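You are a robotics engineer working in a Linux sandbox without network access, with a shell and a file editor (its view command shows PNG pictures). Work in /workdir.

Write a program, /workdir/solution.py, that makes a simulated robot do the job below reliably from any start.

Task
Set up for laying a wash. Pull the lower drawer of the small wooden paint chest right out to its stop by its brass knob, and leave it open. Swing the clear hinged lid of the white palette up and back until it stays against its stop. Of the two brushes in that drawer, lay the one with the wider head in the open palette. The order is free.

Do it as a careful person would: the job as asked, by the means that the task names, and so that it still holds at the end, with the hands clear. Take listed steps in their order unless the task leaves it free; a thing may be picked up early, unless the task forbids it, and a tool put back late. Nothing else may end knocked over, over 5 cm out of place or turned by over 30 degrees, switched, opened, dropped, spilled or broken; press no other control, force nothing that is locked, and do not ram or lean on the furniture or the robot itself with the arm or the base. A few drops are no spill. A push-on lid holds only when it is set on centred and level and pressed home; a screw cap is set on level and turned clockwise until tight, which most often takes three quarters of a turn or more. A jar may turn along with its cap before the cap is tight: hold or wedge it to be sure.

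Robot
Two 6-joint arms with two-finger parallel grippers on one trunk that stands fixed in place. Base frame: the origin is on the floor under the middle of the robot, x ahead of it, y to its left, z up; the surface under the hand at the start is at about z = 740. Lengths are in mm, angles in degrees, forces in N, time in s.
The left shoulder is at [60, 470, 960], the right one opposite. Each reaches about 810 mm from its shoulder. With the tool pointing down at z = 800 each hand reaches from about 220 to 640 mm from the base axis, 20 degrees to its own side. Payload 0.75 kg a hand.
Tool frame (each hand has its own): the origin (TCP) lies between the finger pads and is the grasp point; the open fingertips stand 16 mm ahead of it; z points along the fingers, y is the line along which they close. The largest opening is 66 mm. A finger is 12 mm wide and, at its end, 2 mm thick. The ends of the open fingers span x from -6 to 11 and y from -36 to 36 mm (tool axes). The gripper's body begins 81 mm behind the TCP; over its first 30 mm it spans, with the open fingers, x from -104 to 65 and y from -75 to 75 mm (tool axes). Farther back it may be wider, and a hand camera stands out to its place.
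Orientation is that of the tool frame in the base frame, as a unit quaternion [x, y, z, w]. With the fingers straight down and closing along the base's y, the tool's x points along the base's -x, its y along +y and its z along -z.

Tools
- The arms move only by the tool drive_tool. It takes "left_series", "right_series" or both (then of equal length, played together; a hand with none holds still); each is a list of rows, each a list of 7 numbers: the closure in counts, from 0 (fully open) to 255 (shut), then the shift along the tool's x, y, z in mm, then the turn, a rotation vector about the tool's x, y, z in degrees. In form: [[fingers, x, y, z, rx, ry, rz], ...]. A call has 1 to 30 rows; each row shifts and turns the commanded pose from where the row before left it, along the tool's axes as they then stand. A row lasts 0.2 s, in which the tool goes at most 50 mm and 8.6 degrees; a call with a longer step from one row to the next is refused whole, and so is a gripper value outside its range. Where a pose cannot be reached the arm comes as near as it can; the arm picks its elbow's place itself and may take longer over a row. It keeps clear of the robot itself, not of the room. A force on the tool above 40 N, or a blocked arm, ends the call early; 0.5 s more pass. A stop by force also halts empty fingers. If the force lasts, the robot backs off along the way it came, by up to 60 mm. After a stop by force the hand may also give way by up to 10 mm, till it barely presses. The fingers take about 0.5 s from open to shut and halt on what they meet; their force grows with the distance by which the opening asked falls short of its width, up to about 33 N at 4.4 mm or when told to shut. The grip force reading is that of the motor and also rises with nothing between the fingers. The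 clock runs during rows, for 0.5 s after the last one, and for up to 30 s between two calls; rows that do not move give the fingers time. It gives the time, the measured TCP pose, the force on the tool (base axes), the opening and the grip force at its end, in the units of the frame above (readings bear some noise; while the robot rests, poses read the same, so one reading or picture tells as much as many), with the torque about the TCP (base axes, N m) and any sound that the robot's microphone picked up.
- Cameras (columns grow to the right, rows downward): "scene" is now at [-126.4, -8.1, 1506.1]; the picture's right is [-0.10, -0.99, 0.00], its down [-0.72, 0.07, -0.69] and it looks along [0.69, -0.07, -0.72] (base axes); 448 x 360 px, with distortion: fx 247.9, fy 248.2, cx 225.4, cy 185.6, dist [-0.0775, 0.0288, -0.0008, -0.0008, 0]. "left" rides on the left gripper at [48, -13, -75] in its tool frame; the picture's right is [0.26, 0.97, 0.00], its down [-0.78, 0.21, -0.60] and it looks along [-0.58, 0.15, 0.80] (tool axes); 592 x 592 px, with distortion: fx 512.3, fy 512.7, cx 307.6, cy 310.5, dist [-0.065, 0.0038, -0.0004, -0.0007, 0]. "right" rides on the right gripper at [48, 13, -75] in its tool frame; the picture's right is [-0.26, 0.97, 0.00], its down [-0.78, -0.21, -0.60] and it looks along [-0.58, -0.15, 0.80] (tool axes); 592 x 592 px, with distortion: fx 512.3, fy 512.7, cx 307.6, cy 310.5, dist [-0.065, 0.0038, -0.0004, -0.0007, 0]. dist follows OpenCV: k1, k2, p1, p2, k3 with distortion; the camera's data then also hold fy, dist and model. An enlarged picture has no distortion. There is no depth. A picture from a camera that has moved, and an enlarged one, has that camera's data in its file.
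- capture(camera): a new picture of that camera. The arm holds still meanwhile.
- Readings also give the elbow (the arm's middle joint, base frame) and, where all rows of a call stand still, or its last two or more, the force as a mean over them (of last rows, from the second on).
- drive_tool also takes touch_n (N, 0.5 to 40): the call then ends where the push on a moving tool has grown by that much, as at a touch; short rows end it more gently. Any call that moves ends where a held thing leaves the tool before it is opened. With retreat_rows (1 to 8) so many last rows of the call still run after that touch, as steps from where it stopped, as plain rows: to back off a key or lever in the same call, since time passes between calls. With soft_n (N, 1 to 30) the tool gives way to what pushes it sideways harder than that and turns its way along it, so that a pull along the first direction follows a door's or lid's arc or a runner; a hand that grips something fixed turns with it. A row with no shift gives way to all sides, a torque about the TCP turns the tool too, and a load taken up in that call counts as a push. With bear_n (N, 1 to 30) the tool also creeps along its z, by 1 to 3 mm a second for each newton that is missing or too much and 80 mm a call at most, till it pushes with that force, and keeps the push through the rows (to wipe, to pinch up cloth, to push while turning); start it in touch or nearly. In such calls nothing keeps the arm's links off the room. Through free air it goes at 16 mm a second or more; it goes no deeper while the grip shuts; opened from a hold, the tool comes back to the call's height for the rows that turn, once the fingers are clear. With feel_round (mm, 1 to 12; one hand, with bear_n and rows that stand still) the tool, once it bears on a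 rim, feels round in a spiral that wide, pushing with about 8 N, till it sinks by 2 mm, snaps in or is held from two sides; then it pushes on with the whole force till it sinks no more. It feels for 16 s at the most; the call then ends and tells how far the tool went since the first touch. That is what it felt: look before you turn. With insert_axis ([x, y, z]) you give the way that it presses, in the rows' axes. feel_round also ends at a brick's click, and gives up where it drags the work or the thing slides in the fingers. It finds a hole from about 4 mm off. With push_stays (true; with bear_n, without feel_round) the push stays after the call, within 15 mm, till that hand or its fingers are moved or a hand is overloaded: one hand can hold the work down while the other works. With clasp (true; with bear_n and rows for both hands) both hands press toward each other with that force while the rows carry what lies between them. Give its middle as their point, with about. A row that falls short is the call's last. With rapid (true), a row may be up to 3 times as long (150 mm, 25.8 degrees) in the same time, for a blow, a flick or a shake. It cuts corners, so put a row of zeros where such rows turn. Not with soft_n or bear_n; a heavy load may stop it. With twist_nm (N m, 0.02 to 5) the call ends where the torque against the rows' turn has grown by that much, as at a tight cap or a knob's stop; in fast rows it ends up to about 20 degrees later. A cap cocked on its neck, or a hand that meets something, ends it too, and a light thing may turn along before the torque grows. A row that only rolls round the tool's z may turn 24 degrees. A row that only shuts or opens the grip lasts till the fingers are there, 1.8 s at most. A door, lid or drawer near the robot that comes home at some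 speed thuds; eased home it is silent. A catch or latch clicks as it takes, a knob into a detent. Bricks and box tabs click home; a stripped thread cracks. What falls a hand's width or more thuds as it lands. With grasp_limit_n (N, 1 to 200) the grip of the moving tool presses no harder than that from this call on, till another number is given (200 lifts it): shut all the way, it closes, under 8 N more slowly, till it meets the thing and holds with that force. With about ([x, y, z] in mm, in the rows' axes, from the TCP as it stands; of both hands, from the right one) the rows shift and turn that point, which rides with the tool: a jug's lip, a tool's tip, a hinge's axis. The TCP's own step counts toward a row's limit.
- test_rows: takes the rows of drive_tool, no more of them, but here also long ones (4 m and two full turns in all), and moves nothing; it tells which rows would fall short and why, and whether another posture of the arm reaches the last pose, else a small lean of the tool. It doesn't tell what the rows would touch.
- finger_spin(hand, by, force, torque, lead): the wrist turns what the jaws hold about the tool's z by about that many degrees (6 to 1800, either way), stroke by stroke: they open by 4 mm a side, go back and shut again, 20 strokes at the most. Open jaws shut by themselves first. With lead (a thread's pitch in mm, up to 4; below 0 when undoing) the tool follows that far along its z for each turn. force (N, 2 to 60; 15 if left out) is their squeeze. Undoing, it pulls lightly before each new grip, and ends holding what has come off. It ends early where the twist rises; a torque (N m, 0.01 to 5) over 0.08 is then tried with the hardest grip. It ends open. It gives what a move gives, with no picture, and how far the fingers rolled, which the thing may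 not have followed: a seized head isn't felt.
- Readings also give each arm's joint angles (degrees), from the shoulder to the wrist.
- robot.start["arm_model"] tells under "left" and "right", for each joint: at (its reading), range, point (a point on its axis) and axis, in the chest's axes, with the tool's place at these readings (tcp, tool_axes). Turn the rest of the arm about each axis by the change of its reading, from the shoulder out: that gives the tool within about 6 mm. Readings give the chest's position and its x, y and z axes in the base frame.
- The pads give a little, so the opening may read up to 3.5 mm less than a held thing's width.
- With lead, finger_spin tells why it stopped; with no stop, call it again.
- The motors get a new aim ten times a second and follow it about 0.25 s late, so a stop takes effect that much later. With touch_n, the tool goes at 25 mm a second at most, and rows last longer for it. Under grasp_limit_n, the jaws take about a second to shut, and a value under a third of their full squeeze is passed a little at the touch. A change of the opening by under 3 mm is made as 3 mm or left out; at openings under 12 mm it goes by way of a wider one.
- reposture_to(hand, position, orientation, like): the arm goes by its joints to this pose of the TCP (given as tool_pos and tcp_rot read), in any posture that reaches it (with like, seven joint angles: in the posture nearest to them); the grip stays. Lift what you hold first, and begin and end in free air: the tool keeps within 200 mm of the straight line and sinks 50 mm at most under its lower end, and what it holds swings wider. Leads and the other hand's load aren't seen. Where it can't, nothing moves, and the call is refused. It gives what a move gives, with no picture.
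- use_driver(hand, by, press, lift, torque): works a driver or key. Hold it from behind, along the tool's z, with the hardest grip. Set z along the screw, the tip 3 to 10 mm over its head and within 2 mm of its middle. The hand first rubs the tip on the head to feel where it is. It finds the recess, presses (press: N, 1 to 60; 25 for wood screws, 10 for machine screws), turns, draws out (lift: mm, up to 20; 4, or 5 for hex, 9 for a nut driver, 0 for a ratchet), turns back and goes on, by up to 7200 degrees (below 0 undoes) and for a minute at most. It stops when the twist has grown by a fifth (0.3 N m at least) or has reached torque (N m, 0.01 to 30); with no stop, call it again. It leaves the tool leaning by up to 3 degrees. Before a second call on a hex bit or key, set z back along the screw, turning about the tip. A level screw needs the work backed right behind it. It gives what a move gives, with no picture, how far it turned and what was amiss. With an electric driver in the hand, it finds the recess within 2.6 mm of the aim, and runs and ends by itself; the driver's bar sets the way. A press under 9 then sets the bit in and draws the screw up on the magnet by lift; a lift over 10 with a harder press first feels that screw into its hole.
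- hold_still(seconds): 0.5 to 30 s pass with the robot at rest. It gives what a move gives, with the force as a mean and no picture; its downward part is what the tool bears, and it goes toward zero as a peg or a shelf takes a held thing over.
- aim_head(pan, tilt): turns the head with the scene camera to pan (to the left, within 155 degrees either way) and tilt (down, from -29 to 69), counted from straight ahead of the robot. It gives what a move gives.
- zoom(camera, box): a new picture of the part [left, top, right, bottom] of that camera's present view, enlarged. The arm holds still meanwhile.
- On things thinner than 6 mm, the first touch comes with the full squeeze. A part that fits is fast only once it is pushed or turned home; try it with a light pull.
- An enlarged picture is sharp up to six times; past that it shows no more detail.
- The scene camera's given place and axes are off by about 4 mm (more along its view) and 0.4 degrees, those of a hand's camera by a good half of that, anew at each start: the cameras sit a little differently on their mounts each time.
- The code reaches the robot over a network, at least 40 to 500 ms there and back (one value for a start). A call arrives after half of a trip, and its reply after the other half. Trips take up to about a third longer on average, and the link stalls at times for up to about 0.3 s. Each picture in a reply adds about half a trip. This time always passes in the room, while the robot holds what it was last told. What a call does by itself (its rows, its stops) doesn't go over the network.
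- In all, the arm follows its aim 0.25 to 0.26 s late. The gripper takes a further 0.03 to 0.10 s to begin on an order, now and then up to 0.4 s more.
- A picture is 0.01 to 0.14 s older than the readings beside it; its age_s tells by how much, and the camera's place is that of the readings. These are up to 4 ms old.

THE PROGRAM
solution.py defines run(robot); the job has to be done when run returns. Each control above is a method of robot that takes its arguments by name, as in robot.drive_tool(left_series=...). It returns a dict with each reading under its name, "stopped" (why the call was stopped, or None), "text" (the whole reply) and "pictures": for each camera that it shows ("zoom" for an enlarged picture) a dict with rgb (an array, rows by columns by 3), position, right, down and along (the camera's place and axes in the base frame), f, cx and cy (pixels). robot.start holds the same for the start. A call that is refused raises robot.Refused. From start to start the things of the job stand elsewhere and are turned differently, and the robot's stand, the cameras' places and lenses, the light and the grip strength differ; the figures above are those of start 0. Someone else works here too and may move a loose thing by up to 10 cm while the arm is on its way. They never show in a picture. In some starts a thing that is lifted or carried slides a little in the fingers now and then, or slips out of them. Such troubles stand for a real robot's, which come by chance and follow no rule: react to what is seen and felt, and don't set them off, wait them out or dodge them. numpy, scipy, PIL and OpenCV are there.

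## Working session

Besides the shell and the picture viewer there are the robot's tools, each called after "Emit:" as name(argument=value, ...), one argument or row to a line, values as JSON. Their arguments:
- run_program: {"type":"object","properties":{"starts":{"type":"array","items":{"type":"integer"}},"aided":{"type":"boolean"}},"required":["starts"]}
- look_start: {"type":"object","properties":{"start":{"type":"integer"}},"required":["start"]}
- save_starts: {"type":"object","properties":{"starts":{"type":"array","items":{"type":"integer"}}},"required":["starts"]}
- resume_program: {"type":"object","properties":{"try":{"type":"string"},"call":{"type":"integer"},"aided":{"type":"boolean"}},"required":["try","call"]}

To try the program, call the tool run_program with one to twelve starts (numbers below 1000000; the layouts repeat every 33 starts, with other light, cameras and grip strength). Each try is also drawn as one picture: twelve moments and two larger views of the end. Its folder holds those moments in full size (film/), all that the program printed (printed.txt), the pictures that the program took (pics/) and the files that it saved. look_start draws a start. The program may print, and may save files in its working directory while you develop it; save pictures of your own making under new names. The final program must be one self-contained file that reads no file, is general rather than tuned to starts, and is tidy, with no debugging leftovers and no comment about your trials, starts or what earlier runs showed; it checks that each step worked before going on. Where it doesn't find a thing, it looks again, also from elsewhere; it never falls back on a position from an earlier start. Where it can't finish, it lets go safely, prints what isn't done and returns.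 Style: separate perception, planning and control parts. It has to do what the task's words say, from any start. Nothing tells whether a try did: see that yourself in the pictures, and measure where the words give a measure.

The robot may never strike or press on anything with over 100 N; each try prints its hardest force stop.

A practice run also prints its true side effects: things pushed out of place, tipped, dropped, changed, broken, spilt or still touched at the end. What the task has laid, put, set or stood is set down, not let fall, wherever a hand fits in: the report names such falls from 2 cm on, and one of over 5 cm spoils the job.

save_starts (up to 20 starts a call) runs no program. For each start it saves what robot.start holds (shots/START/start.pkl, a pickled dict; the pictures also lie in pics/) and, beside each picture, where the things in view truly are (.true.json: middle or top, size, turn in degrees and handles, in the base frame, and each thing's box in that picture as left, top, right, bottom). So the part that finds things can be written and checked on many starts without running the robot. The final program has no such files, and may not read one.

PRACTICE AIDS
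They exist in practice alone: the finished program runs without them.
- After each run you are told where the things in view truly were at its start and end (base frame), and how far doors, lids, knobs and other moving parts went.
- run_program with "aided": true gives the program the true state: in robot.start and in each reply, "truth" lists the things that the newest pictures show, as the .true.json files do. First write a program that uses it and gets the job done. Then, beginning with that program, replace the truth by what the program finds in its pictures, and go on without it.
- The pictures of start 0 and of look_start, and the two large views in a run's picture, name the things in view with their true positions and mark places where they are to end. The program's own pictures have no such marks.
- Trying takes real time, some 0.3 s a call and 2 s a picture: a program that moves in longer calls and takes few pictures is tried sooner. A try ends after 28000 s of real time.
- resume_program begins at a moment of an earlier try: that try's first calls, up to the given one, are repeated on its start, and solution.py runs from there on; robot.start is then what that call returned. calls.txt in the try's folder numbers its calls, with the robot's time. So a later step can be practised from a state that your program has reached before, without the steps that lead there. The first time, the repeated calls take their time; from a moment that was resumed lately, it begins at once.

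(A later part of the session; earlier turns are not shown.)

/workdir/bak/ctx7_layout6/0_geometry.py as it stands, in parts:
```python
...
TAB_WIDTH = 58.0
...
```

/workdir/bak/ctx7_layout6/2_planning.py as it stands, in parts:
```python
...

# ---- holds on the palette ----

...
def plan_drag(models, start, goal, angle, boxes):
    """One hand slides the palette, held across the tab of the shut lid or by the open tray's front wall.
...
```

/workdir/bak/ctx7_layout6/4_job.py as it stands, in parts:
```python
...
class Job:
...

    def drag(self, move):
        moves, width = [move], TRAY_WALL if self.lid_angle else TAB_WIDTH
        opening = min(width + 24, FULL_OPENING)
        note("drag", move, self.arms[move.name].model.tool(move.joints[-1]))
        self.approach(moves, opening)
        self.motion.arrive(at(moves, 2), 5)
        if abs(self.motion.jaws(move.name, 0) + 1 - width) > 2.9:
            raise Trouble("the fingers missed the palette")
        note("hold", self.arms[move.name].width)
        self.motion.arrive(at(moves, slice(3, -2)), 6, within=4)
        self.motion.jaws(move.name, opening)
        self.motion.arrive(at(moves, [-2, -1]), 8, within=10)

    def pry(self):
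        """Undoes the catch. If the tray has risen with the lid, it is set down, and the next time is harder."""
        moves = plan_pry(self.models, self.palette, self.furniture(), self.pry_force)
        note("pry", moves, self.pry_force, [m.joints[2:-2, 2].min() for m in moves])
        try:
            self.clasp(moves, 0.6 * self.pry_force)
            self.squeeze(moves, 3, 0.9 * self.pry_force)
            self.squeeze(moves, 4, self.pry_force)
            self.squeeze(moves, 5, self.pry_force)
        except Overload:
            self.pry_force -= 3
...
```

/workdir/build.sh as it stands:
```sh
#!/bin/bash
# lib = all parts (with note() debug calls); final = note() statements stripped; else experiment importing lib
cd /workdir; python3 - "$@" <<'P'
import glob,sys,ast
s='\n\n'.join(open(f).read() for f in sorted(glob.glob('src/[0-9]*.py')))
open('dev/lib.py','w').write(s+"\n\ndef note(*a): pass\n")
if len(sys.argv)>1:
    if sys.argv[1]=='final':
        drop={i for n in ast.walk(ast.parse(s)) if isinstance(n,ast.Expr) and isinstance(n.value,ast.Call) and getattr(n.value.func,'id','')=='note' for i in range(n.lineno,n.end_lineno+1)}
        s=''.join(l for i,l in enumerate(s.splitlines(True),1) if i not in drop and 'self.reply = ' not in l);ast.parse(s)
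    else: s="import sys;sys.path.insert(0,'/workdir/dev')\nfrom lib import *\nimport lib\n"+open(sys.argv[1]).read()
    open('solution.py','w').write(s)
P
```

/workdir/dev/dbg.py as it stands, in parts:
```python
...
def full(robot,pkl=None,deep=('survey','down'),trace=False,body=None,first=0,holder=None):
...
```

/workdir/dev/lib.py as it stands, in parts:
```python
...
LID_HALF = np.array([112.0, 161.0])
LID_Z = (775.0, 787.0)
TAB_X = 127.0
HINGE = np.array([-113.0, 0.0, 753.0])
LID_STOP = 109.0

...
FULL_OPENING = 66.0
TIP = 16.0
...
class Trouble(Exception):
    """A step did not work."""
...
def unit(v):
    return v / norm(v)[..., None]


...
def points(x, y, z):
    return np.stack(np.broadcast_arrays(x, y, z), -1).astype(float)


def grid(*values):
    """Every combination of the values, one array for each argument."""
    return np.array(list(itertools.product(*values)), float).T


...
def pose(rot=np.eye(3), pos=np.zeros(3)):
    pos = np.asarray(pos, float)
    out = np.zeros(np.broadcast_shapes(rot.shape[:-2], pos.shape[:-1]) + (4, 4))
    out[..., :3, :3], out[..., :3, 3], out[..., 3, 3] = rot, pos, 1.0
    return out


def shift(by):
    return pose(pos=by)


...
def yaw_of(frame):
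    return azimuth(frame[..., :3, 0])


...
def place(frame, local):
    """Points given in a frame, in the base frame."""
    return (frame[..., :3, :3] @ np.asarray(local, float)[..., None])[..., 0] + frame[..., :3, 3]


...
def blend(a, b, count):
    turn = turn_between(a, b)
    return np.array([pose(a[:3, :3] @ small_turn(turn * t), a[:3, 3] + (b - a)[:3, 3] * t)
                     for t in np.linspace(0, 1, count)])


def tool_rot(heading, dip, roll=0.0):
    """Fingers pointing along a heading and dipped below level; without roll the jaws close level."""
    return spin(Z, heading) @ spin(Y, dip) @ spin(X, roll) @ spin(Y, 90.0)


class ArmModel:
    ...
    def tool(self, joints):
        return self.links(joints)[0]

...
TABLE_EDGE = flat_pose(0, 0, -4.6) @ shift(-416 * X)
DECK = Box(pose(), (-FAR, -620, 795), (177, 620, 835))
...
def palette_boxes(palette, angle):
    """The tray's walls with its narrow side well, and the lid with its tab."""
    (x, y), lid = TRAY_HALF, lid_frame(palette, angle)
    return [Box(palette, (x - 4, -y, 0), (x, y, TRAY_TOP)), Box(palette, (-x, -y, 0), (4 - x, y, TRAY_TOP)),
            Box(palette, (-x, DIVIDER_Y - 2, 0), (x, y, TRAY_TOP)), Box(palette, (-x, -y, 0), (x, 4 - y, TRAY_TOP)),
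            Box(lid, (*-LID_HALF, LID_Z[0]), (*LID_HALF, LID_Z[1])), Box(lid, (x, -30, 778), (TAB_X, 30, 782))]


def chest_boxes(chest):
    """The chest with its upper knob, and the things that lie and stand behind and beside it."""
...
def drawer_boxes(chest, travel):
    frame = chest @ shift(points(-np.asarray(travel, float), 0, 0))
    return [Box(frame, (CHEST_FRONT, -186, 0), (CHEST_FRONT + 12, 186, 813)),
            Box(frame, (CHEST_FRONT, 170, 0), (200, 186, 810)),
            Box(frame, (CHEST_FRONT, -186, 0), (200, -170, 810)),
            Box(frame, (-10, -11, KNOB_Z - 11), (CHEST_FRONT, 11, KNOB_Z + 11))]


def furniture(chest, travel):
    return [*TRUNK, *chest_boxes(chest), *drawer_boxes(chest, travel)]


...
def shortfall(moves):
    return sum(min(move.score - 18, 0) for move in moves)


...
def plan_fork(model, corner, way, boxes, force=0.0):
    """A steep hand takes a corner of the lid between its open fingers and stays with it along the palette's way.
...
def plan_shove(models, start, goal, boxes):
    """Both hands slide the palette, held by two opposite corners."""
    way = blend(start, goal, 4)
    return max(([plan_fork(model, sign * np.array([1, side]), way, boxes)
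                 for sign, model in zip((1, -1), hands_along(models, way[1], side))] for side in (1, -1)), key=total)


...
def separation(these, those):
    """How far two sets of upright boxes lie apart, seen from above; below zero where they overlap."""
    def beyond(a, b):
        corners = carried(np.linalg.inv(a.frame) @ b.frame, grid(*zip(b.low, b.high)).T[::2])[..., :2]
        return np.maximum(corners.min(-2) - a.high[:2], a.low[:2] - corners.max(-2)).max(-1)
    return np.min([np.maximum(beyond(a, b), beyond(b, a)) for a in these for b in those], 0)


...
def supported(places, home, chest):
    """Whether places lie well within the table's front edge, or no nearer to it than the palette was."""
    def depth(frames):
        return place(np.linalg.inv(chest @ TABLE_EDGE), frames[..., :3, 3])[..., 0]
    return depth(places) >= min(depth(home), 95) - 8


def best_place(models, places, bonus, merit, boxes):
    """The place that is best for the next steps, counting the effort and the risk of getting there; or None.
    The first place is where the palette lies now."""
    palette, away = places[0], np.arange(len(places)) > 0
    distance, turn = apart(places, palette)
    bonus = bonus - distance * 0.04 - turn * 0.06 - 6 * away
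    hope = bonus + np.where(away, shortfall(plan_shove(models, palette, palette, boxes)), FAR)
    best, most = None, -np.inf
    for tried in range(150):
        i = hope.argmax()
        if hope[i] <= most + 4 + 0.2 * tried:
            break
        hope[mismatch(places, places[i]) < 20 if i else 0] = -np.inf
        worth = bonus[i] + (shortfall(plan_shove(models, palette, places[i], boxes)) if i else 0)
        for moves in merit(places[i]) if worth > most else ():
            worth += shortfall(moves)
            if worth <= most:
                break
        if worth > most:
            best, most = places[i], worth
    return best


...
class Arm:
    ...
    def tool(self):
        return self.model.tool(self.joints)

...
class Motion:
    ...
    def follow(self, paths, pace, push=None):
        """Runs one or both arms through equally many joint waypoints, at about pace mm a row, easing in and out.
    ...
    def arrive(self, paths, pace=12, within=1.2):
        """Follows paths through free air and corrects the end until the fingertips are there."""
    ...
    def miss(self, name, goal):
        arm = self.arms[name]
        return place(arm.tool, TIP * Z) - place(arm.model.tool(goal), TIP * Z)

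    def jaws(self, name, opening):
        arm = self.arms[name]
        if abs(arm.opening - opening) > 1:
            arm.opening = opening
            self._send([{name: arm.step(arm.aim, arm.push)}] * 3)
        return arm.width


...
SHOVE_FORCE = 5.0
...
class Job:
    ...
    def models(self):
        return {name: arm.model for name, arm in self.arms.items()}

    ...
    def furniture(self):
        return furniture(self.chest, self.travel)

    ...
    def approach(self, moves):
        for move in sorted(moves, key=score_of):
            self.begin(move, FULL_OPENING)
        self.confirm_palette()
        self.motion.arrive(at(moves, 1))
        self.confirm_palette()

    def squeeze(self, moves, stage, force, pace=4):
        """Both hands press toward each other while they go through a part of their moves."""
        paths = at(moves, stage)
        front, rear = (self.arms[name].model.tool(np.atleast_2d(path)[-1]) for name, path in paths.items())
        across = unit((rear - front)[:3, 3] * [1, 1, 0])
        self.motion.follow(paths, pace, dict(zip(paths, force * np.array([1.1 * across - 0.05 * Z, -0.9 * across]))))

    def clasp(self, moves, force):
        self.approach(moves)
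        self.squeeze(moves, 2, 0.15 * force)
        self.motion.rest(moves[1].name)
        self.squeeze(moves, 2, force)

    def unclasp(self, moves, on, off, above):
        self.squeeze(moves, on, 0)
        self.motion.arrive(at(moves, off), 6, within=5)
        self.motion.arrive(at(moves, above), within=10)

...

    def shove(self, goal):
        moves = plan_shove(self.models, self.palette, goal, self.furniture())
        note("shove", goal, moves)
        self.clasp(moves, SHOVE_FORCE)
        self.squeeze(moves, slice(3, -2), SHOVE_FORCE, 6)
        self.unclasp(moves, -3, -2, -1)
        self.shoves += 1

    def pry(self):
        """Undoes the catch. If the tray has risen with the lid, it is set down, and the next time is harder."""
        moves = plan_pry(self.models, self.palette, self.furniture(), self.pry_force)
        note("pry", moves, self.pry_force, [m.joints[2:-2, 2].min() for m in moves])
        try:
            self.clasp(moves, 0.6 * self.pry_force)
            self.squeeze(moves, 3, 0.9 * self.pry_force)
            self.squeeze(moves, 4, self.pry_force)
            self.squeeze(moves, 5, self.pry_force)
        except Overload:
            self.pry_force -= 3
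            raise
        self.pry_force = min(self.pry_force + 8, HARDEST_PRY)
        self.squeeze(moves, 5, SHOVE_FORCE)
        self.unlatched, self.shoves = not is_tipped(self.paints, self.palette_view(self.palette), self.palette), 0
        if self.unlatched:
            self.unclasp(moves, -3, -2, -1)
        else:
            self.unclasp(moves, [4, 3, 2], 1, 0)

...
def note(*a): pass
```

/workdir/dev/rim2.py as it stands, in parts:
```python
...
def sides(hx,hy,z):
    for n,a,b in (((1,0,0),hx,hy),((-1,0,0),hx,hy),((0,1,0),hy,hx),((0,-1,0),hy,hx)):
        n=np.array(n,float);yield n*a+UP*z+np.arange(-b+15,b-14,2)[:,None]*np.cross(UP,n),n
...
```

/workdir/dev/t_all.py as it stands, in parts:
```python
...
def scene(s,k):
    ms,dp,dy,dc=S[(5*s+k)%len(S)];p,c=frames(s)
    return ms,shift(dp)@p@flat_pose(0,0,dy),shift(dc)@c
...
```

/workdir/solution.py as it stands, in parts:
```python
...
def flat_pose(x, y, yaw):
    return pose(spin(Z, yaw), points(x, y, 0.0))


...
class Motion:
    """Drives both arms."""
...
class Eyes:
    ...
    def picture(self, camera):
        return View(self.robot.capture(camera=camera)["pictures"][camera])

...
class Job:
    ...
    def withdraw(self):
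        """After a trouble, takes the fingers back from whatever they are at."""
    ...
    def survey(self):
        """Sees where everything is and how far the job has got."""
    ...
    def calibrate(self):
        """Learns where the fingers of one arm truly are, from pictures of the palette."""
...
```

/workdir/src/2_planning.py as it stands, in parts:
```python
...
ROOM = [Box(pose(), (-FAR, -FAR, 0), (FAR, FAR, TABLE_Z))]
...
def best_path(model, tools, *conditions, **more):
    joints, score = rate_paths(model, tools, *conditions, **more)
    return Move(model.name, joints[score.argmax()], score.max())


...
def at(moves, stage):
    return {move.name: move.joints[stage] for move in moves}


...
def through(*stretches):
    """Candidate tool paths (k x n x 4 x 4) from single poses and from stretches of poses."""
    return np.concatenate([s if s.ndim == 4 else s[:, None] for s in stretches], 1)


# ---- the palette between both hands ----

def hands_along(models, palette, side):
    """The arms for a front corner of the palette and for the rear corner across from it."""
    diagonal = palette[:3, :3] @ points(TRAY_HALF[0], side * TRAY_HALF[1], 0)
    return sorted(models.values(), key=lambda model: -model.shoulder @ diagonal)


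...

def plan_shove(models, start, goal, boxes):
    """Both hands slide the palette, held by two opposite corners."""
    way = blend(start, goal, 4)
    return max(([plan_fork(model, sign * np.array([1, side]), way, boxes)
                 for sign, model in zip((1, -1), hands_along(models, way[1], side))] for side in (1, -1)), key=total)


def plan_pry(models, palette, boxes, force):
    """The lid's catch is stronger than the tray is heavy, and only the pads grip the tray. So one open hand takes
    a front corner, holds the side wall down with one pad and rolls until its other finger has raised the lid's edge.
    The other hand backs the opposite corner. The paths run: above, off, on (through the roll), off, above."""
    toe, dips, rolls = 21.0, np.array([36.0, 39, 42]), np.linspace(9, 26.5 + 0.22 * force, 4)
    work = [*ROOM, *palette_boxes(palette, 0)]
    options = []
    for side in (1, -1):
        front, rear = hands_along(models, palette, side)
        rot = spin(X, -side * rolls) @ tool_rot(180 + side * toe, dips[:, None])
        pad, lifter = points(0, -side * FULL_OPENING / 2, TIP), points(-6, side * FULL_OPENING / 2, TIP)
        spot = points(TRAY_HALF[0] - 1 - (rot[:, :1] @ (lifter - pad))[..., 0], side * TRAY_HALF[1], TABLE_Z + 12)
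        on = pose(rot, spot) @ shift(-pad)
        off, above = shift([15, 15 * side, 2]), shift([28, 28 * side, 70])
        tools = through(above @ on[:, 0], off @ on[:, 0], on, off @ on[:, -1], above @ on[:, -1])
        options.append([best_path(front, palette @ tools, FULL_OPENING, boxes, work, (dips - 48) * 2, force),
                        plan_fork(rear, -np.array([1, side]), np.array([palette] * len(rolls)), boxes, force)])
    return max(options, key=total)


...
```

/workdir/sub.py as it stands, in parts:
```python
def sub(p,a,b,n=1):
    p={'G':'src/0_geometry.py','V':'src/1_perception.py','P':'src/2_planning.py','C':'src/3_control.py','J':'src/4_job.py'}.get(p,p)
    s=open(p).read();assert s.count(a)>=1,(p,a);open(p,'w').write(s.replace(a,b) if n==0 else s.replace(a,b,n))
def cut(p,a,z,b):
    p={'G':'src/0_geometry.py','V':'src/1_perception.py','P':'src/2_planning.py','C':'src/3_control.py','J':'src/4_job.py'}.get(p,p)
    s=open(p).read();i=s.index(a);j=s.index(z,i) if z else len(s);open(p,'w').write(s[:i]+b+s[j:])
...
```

View /workdir/v/a.png

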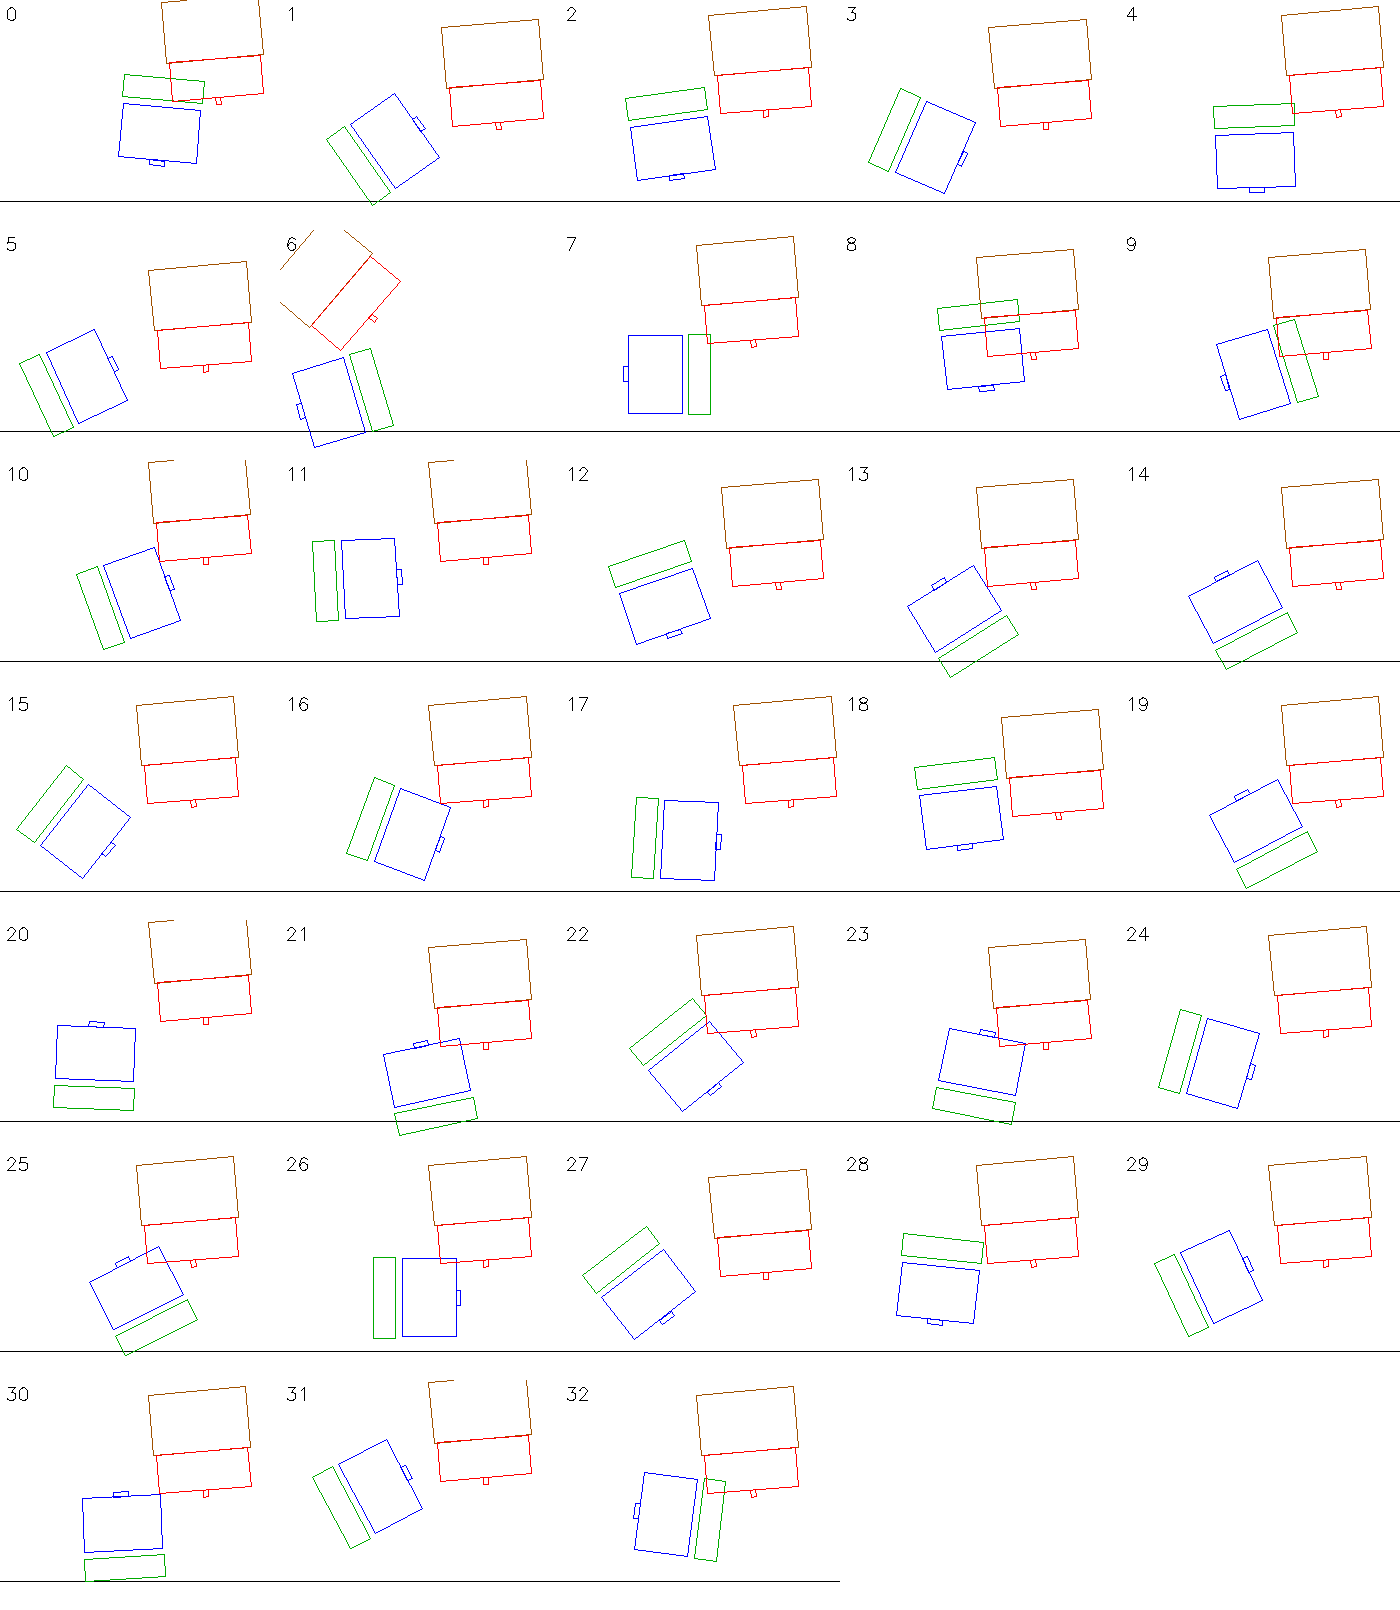

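```bash
cd /workdir
grep -l "does not lie" runs/*/printed.txt
```

```text
runs/046_start17/printed.txt
runs/048_start23/printed.txt
runs/050_start23/printed.txt
runs/053_start47/printed.txt
runs/073_start143/printed.txt
runs/074_start152/printed.txt
```

```bash
cd /workdir && for d in $(grep -l "does not lie" runs/0[5-7]*/printed.txt | xargs -n1 dirname); do [ -f $d/notes.txt ] && { echo == $d; grep -E "^(survey|TROUBLE)" $d/notes.txt | sed -E 's/survey (<[^>]*>).*/\1/; s/TROUBLE the palette does not lie as it did/LIE/; s/TROUBLE (.{18}).*/[\1]/' | tr '\n' ' ' | cut -c1-520; echo; }; done
```

```text
== runs/050_start23
<414 7 y-10.9> <414 7 y-10.9> <414 7 y-10.9> LIE <unlatch shove clasp approach confirm_palette> #96  <346 -53 y-10.4> [stopped in row 9 (] <346 -51 y-10.2> <344 -51 y-11.7> <376 13 y-8.6> <376 12 y-8.9> <376 12 y-8.9> <376 12 y-8.9> 

== runs/053_start47
<406 101 y27.3> <406 101 y27.3> <406 101 y27.3> <402 101 y28.8> <398 98 y9.6> LIE <open_up swing confirm_palette> #172  <391 103 y8.1> <386 102 y20.1> <388 100 y21.0> <387 99 y5.9> <388 100 y6.0> <388 100 y6.0> <388 100 y6.0> 
```

```bash
cd /workdir; cat sub.py; cat > dev/t_dist.py <<'E'
from t_all import *
def moved(s,k):
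    ms,p,c=scene(s,k);B=furniture(c,0);r=np.random.default_rng(100*s+k)
    while True:
        a=r.uniform(0,6.283);d=r.uniform(50,100);q=shift([d*np.cos(a),d*np.sin(a),0])@p
        if place(np.linalg.inv(c@TABLE_EDGE),q[:3,3])[0]>50 and separation(palette_boxes(q,0)[-2:],[*chest_boxes(c),*drawer_boxes(c,0)])>5: return ms,p,q,c,B
def one(a):
    s,k=a;ms,p,q,c,B=moved(s,k)
    return '%2d/%d %4.0f %4.0f %4.0f depth %3.0f deck %3.0f '%(s,k,*q[:2,3],yaw_of(q),place(np.linalg.inv(c@TABLE_EDGE),q[:3,3])[0],separation(palette_boxes(q,0)[-2:],[DECK])),shortfall(plan_shove(ms,q,q,B))
if __name__=='__main__':
    from multiprocessing import Pool
    R=Pool(2).map(one,[(s,k) for s in range(33) if s!=6 for k in range(8)])
    print(len(R),sum(v==-np.inf for _,v in R),sum(-np.inf<v<-20 for _,v in R))
    for o,v in R:
        if v==-np.inf: print(o)
E
cd dev && time python3 t_dist.py
```

```text
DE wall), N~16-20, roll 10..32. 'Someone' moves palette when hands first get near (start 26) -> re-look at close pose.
'still touched'
def sub(p,a,b,n=1):
    p={'G':'src/0_geometry.py','V':'src/1_perception.py','P':'src/2_planning.py','C':'src/3_control.py','J':'src/4_job.py'}.get(p,p)
    s=open(p).read();assert s.count(a)>=1,(p,a);open(p,'w').write(s.replace(a,b) if n==0 else s.replace(a,b,n))
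def cut(p,a,z,b):
    p={'G':'src/0_geometry.py','V':'src/1_perception.py','P':'src/2_planning.py','C':'src/3_control.py','J':'src/4_job.py'}.get(p,p)
    s=open(p).read();i=s.index(a);j=s.index(z,i) if z else len(s);open(p,'w').write(s[:i]+b+s[j:])
G,V,P,C,J=['/workdir/src/'+n for n in ('0_geometry.py','1_perception.py','2_planning.py','3_control.py','4_job.py')]
256 33 13
 3/3  414  250 -113 depth 195 deck  45 
 3/4  311  144 -112 depth  95 deck -58 
 3/6  459  205 -114 depth 247 deck  89 
 4/4  313   89 -179 depth  62 deck   8 
 5/0  310  173  -65 depth 156 deck -61 
 5/4  320  168  -65 depth 174 deck -50 
 7/3  319  202   91 depth  63 deck -21 
 7/4  333  249   91 depth  79 deck  -7 
 7/5  353  192   90 depth  95 deck  14 
 7/7  358  123   90 depth  88 deck  19 
 9/6  311   62  107 depth 117 deck -52 
11/0  535  259  -87 depth 225 deck 192 
11/3  529  286  -87 depth 209 deck 187 
11/6  528  114  -87 depth 219 deck 185 
15/0  457  248 -128 depth 214 deck  84 
15/1  466  305 -128 depth 211 deck  93 
15/3  489  180 -128 depth 228 deck 116 
15/5  490  201 -128 depth 230 deck 117 
15/6  495  265 -128 depth 245 deck 122 
17/1  326   81  -92 depth  71 deck -16 
17/2  353    2  -92 depth  99 deck  11 
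24/2  334  146 -106 depth  76 deck -28 
24/3  325  202 -106 depth  82 deck -38 
24/5  425  241 -106 depth 179 deck  63 
26/2  458    5  -90 depth 209 deck 120 
26/3  357   16  -90 depth  97 deck  19 
26/4  322  -58  -89 depth  66 deck -17 
26/6  346  -62  -90 depth  88 deck   8 
26/7  360    1  -90 depth  89 deck  22 
30/7  316  110    3 depth  57 deck  19 
31/3  556  243  -61 depth 251 deck 184 
32/5  354  156   82 depth  92 deck   2 
32/7  516  180   82 depth 269 deck 164 
real	0m26.568s
user	0m49.931s
sys	0m1.584s
```

```bash
cd /workdir && python3 - <<'E'
from sub import *
sub(P,'''def best_place(models, places, bonus, merit, boxes):''','''def plan_nudge(models, palette, chest, boxes):
    """Where two hands can hardly get at the palette, one pushes it by a corner to where they can.
    Gives None if that is not worth while."""
    best, most = None, shortfall(plan_shove(models, palette, palette, boxes)) + 18
    for distance, corner in itertools.product((30, 60, 90, 120), grid((1, -1), (1, -1)).T):
        goal = palette @ shift(-distance * unit(points(*corner * (LID_HALF - 0.7 * FULL_OPENING), 0)))
        worth = -0.1 * distance
        if worth > most and separation(palette_boxes(goal, 0)[-2:], boxes) > 15 and supported(goal, palette, chest):
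            move = max((plan_fork(model, corner, blend(palette, goal, 4), boxes) for model in models.values()),
                       key=score_of)
            worth += shortfall([move, *plan_shove(models, goal, goal, boxes)])
            if worth > most:
                best, most = move, worth
    return best


def best_place(models, places, bonus, merit, boxes):''')
E
./build.sh; cat > dev/t_nu.py <<'E'
from t_dist import *
def one(a):
    s,k=a
    if k<0: ms,q,c=scene(s,-k-1);B=furniture(c,0)
    else: ms,p,q,c,B=moved(s,k)
    v=shortfall(plan_shove(ms,q,q,B));m=plan_nudge(ms,q,c,B)
    o='%2d/%d %4.0f %4.0f %4.0f depth %3.0f deck %3.0f now %.0f '%(s,k,*q[:2,3],yaw_of(q),place(np.linalg.inv(c@TABLE_EDGE),q[:3,3])[0],separation(palette_boxes(q,0)[-2:],[DECK]),v)
    if m:
        t=ms[m.name].tool(m.joints);d=(t[-3]-t[2])[:3,3];g=shift(d)@q
        o+='nudge '+sc([m])+' by %s then '%d[:2].round()+sc(plan_shove(ms,g,g,B))
    return o,v,m is not None
if __name__=='__main__':
    from multiprocessing import Pool
    R=Pool(2).map(one,[(s,k) for s in range(33) for k in range(-4,8 if s!=6 else 0)])
    for o,v,m in R:
        if v<-25 or m: print(o)
E
cd dev && time python3 t_nu.py
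```

```text
 3/3  414  250 -113 depth 195 deck  45 now -inf 
 3/4  311  144 -112 depth  95 deck -58 now -inf 
 3/6  459  205 -114 depth 247 deck  89 now -inf 
 4/1  321  -44 -179 depth  59 deck  16 now -37 
 4/4  313   89 -179 depth  62 deck   8 now -inf 
 5/0  310  173  -65 depth 156 deck -61 now -inf 
 5/1  330  259  -65 depth 172 deck -41 now -28 
 5/4  320  168  -65 depth 174 deck -50 now -inf nudge l-15 by [69. 98.] then r23 l23
 6/-4  286  363  107 depth 155 deck -78 now -inf 
 6/-3  292  371  107 depth 155 deck -72 now -inf 
 6/-2  297  367  107 depth 156 deck -66 now -inf 
 6/-1  291  364  107 depth 149 deck -73 now -inf 
 7/3  319  202   91 depth  63 deck -21 now -inf 
 7/4  333  249   91 depth  79 deck  -7 now -inf 
 7/5  353  192   90 depth  95 deck  14 now -inf 
 7/7  358  123   90 depth  88 deck  19 now -inf 
 9/6  311   62  107 depth 117 deck -52 now -inf 
11/0  535  259  -87 depth 225 deck 192 now -inf nudge l14 by [-51. -32.] then r19 l18
11/3  529  286  -87 depth 209 deck 187 now -inf nudge l15 by [-76. -48.] then r18 l20
11/6  528  114  -87 depth 219 deck 185 now -inf 
15/0  457  248 -128 depth 214 deck  84 now -inf nudge l22 by [ 34. -84.] then r11 l23
15/1  466  305 -128 depth 211 deck  93 now -inf 
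15/3  489  180 -128 depth 228 deck 116 now -inf nudge l23 by [ 23. -56.] then r12 l23
15/5  490  201 -128 depth 230 deck 117 now -inf nudge l22 by [ 33. -84.] then r11 l23
15/6  495  265 -128 depth 245 deck 122 now -inf 
16/7  332   26 -109 depth  78 deck -34 now -30 
17/1  326   81  -92 depth  71 deck -16 now -inf 
17/2  353    2  -92 depth  99 deck  11 now -inf 
24/-4  397  160 -106 depth 154 deck  34 now -inf nudge l21 by [ 42. -43.] then r14 l12
24/-3  409  157 -106 depth 151 deck  47 now -29 nudge l18 by [-29.  -7.] then r12 l17
24/-2  405  147 -106 depth 151 deck  43 now -41 nudge l21 by [ 42. -43.] then r15 l12
24/-1  404  152 -107 depth 153 deck  41 now -inf nudge l21 by [ 41. -44.] then r14 l12
24/2  334  146 -106 depth  76 deck -28 now -inf 
24/3  325  202 -106 depth  82 deck -38 now -inf 
24/5  425  241 -106 depth 179 deck  63 now -inf nudge l21 by [ 42. -43.] then r17 l9
26/2  458    5  -90 depth 209 deck 120 now -inf 
26/3  357   16  -90 depth  97 deck  19 now -inf 
26/4  322  -58  -89 depth  66 deck -17 now -inf 
26/5  466  -83  -89 depth 212 deck 127 now -34 
26/6  346  -62  -90 depth  88 deck   8 now -inf 
26/7  360    1  -90 depth  89 deck  22 now -inf 
28/0  319  129  174 depth  70 deck  13 now -26 
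28/7  309  162  174 depth  66 deck   3 now -36 
30/7  316  110    3 depth  57 deck  19 now -inf 
31/3  556  243  -61 depth 251 deck 184 now -inf nudge l20 by [-16. -26.] then r18 l20
32/1  519  149   83 depth 248 deck 168 now -30 
32/5  354  156   82 depth  92 deck   2 now -inf 
32/6  507  189   83 depth 246 deck 156 now -27 
32/7  516  180   82 depth 269 deck 164 now -inf 
real	2m5.725s
user	3m46.136s
sys	0m7.049s
```

```bash
cd /workdir; cp src/2_planning.py bak/planning_nudge.py; cp bak/ctx7b/* src/ && python3 - <<'E'
from sub import *
sub(P,'# ---- the palette between both hands ----','# ---- holds on the palette ----')
cut(P,'def plan_shove(','def plan_pry(','''def plan_drag(model, way, boxes):
    """One hand pinches the lid's tab from both sides. The path runs as that of a fork."""
    dip, roll = grid((66, 54, 42), (0, 180))
    on = pose(tool_rot(180, dip, roll), [TAB_X - 6, 0, LID_Z[0] - 3]) @ shift(-TIP * Z)
    off, above = shift(28 * Z) @ on, shift(80 * Z) @ on
    tools = through(way[0] @ above, way[0] @ off, way @ on[:, None], way[-1] @ off, way[-1] @ above)
    return best_path(model, tools, FULL_OPENING, boxes, ROOM, 20 - 0.1 * dip)


def plan_shove(models, start, goal, boxes):
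    """Both hands slide the palette, held by two opposite corners; where that is awkward, one drags it by the tab."""
    way = blend(start, goal, 4)
    options = [[plan_fork(model, sign * np.array([1, side]), way, boxes)
                for sign, model in zip((1, -1), hands_along(models, way[1], side))] for side in (1, -1)]
    return max(max(options, key=total), *([plan_drag(model, way, boxes)] for model in models.values()), key=shortfall)


''')
sub(G,'TAB_X = 127.0\n','TAB_X = 127.0\nTAB_WIDTH = 58.0\n')
cut(J,'    def shove(self, goal):','    def pry(','''    def drag(self, move):
        self.approach([move])
        self.motion.follow(at([move], 2), 4)
        note("tab", self.motion.miss(move.name, move.joints[2]))
        if abs(self.motion.jaws(move.name, 0) - TAB_WIDTH) > 4:
            raise Trouble("the fingers missed the lid's tab")
        note("hold", self.arms[move.name].width)
        self.motion.arrive(at([move], slice(3, -2)), 6, within=4)
        self.motion.jaws(move.name, FULL_OPENING)
        self.motion.arrive(at([move], [-2, -1]), 6, within=10)

    def shove(self, goal):
        moves = plan_shove(self.models, self.palette, goal, self.furniture())
        note("shove", goal, moves)
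        if len(moves) == 1:
            self.drag(*moves)
        else:
            self.clasp(moves, SHOVE_FORCE)
            self.squeeze(moves, slice(3, -2), SHOVE_FORCE, 6)
            self.unclasp(moves, -3, -2, -1)
        self.shoves += 1

''')
E
./build.sh; cd dev && time python3 t_dist.py; K=3 python3 t_all.py 3 4 6 7 17 24 26 | cut -c1-190
```

```text
256 4 6
 4/4  313   89 -179 depth  62 deck   8 
11/0  535  259  -87 depth 225 deck 192 
11/3  529  286  -87 depth 209 deck 187 
31/3  556  243  -61 depth 251 deck 184 
 3/0  388  185 -112 end(   0    0   0) pry(   0    0 -12) end(   0    0 -12) d0 room15 | pry r21 l21 lid1 r27 r18 l37 shove r12 l21 5s
 3/1  393  180 -113 end(   0    0   0) pry(   0    0 -12) end(   0    0 -12) d0 room19 | pry r21 l21 lid1 r27 r18 l37 shove r12 l21 5s
 3/2  404  177 -113 end(   0    0   0) pry(   0    0 -12) end(   0    0 -12) d0 room31 | pry r21 l22 lid1 r27 r18 l37 shove r11 l20 5s
 4/0  333   19 -178 end(   0    0   0) pry(  35    0  24) end(  35    0  24) d35 room20 | pry r23 l23 lid1 r27 r26 l39 shove r-6 l23 44s
 4/1  345   21 -179 end(   0    0   0) pry(  35    0  24) end(  35    0  24) d35 room33 | pry r23 l23 lid1 r26 r26 l40 shove r4 l23 25s
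 4/2  341   20 -178 end(   0    0   0) pry(  35    0  24) end(  35    0  24) d35 room27 | pry r23 l23 lid1 r27 r26 l39 shove r2 l23 29s
 6/0  291  364  107  FAIL there is no place where the palette can stand open 1s
 6/1  297  367  107  FAIL there is no place where the palette can stand open 1s
 6/2  292  371  107  FAIL there is no place where the palette can stand open 1s
 7/0  405  183   90 end(   0    0   0) pry(   0    0 -36) end(   8    0 -22) d8 room20 | pry l22 r20 lid1 r26 l31 shove l9 shove l10 8s
 7/1  399  177   90 end(   0    0   0) pry(   0    0 -36) end(   4   16 -16) d16 room20 | pry l22 r20 lid1 r26 l31 shove l9 shove l10 8s
 7/2  405  187   90 end(   0    0   0) pry(   0    0 -36) end(   4    0 -20) d4 room20 | pry l22 r20 lid1 r26 l31 shove l9 shove l10 8s
17/0  380   50  -93 end(   0    0   0) pry(  35    0  24) end(  35    0  24) d35 room25 | pry r23 l23 lid1 r28 r14 shove r9 10s
17/1  380   44  -92 end(   0    0   0) pry(  35    0  24) end(  35    0  24) d35 room23 | pry r23 l23 lid1 r28 r14 shove r9 10s
17/2  376   49  -92 end(   0    0   0) pry(  35    0  24) end(  35    0  24) d35 room19 | pry r23 l23 lid1 r28 r13 shove r9 10s
24/0  404  152 -107 end(   0    0   0) pry(   0    0 -12) end(   0    0 -12) d0 room32 | pry r21 l21 lid1 r27 r20 l41 shove r11 4s
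24/1  405  147 -106 end(   0    0   0) pry(   0    0 -12) end(   0    0 -12) d0 room34 | pry r21 l21 lid1 r27 r20 l41 shove r11 5s
24/2  409  157 -106 end(   0    0   0) pry(   0    0 -12) end(   0    0 -12) d0 room37 | pry r21 l21 lid1 r25 r13 l37 shove r11 5s
26/0  401  -37  -90 end( -32   12  -6) pry(   0  -35 -12) end( -24   32 -12) d40 room18 | pry r21 l20 lid1 r26 r31 l39 shove r20 l14 shove r23 l14 14s
26/1  391  -33  -90 end( -36    0   0) pry(   0    0  24) end(  16   36  22) d39 room14 | pry r22 l23 lid1 r26 r23 shove r9 shove r21 l23 10s
26/2  385  -39  -90 end( -36    0   0) pry(  35    0  24) end(  16   36  22) d39 room8 | pry r22 l22 lid1 r26 r23 shove r9 shove r21 l22 10s
real	0m28.913s
user	0m54.086s
sys	0m1.644s
```

```bash
cd /workdir && python3 - <<'E'
from sub import *
sub(P,'''    dip, roll = grid((66, 54, 42), (0, 180))
    on = pose(tool_rot(180, dip, roll), [TAB_X - 6, 0, LID_Z[0] - 3]) @ shift(-TIP * Z)''','''    dip, roll = grid((66, 54, 42, 30), (0, 180))
    on = pose(tool_rot(180, dip, roll), [TAB_X - 2, 0, LID_Z[0] + 3]) @ shift((7 - TIP) * Z)''')
E
cat > dev/e_drag.py <<'E'
from dbg import *
def body(j,note):
    j.survey();j.calibrate();j.survey();j.calibrate();j.survey()
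    for n in range(2):
        goal=shift([30,0,0])@j.home@flat_pose(0,0,15) if n==0 else j.home
        m=max((plan_drag(mo,blend(j.palette,goal,4),j.furniture()) for mo in j.models.values()),key=score_of)
        note('goal',goal,m)
        try: j.drag(m)
        except Trouble as t: note('TROUBLE',t);j.eyes.picture(m.name);j.withdraw()
        j.survey()
def run(robot):
    j0=Motion.jaws
    def jaws(m,name,o):
        if o==0: robot.capture(camera=name)
        return j0(m,name,o)
    Motion.jaws=jaws
    full(robot,body=body,deep=('survey','tab','hold'))
E
./build.sh dev/e_drag.py
```

```text
(no output)
```

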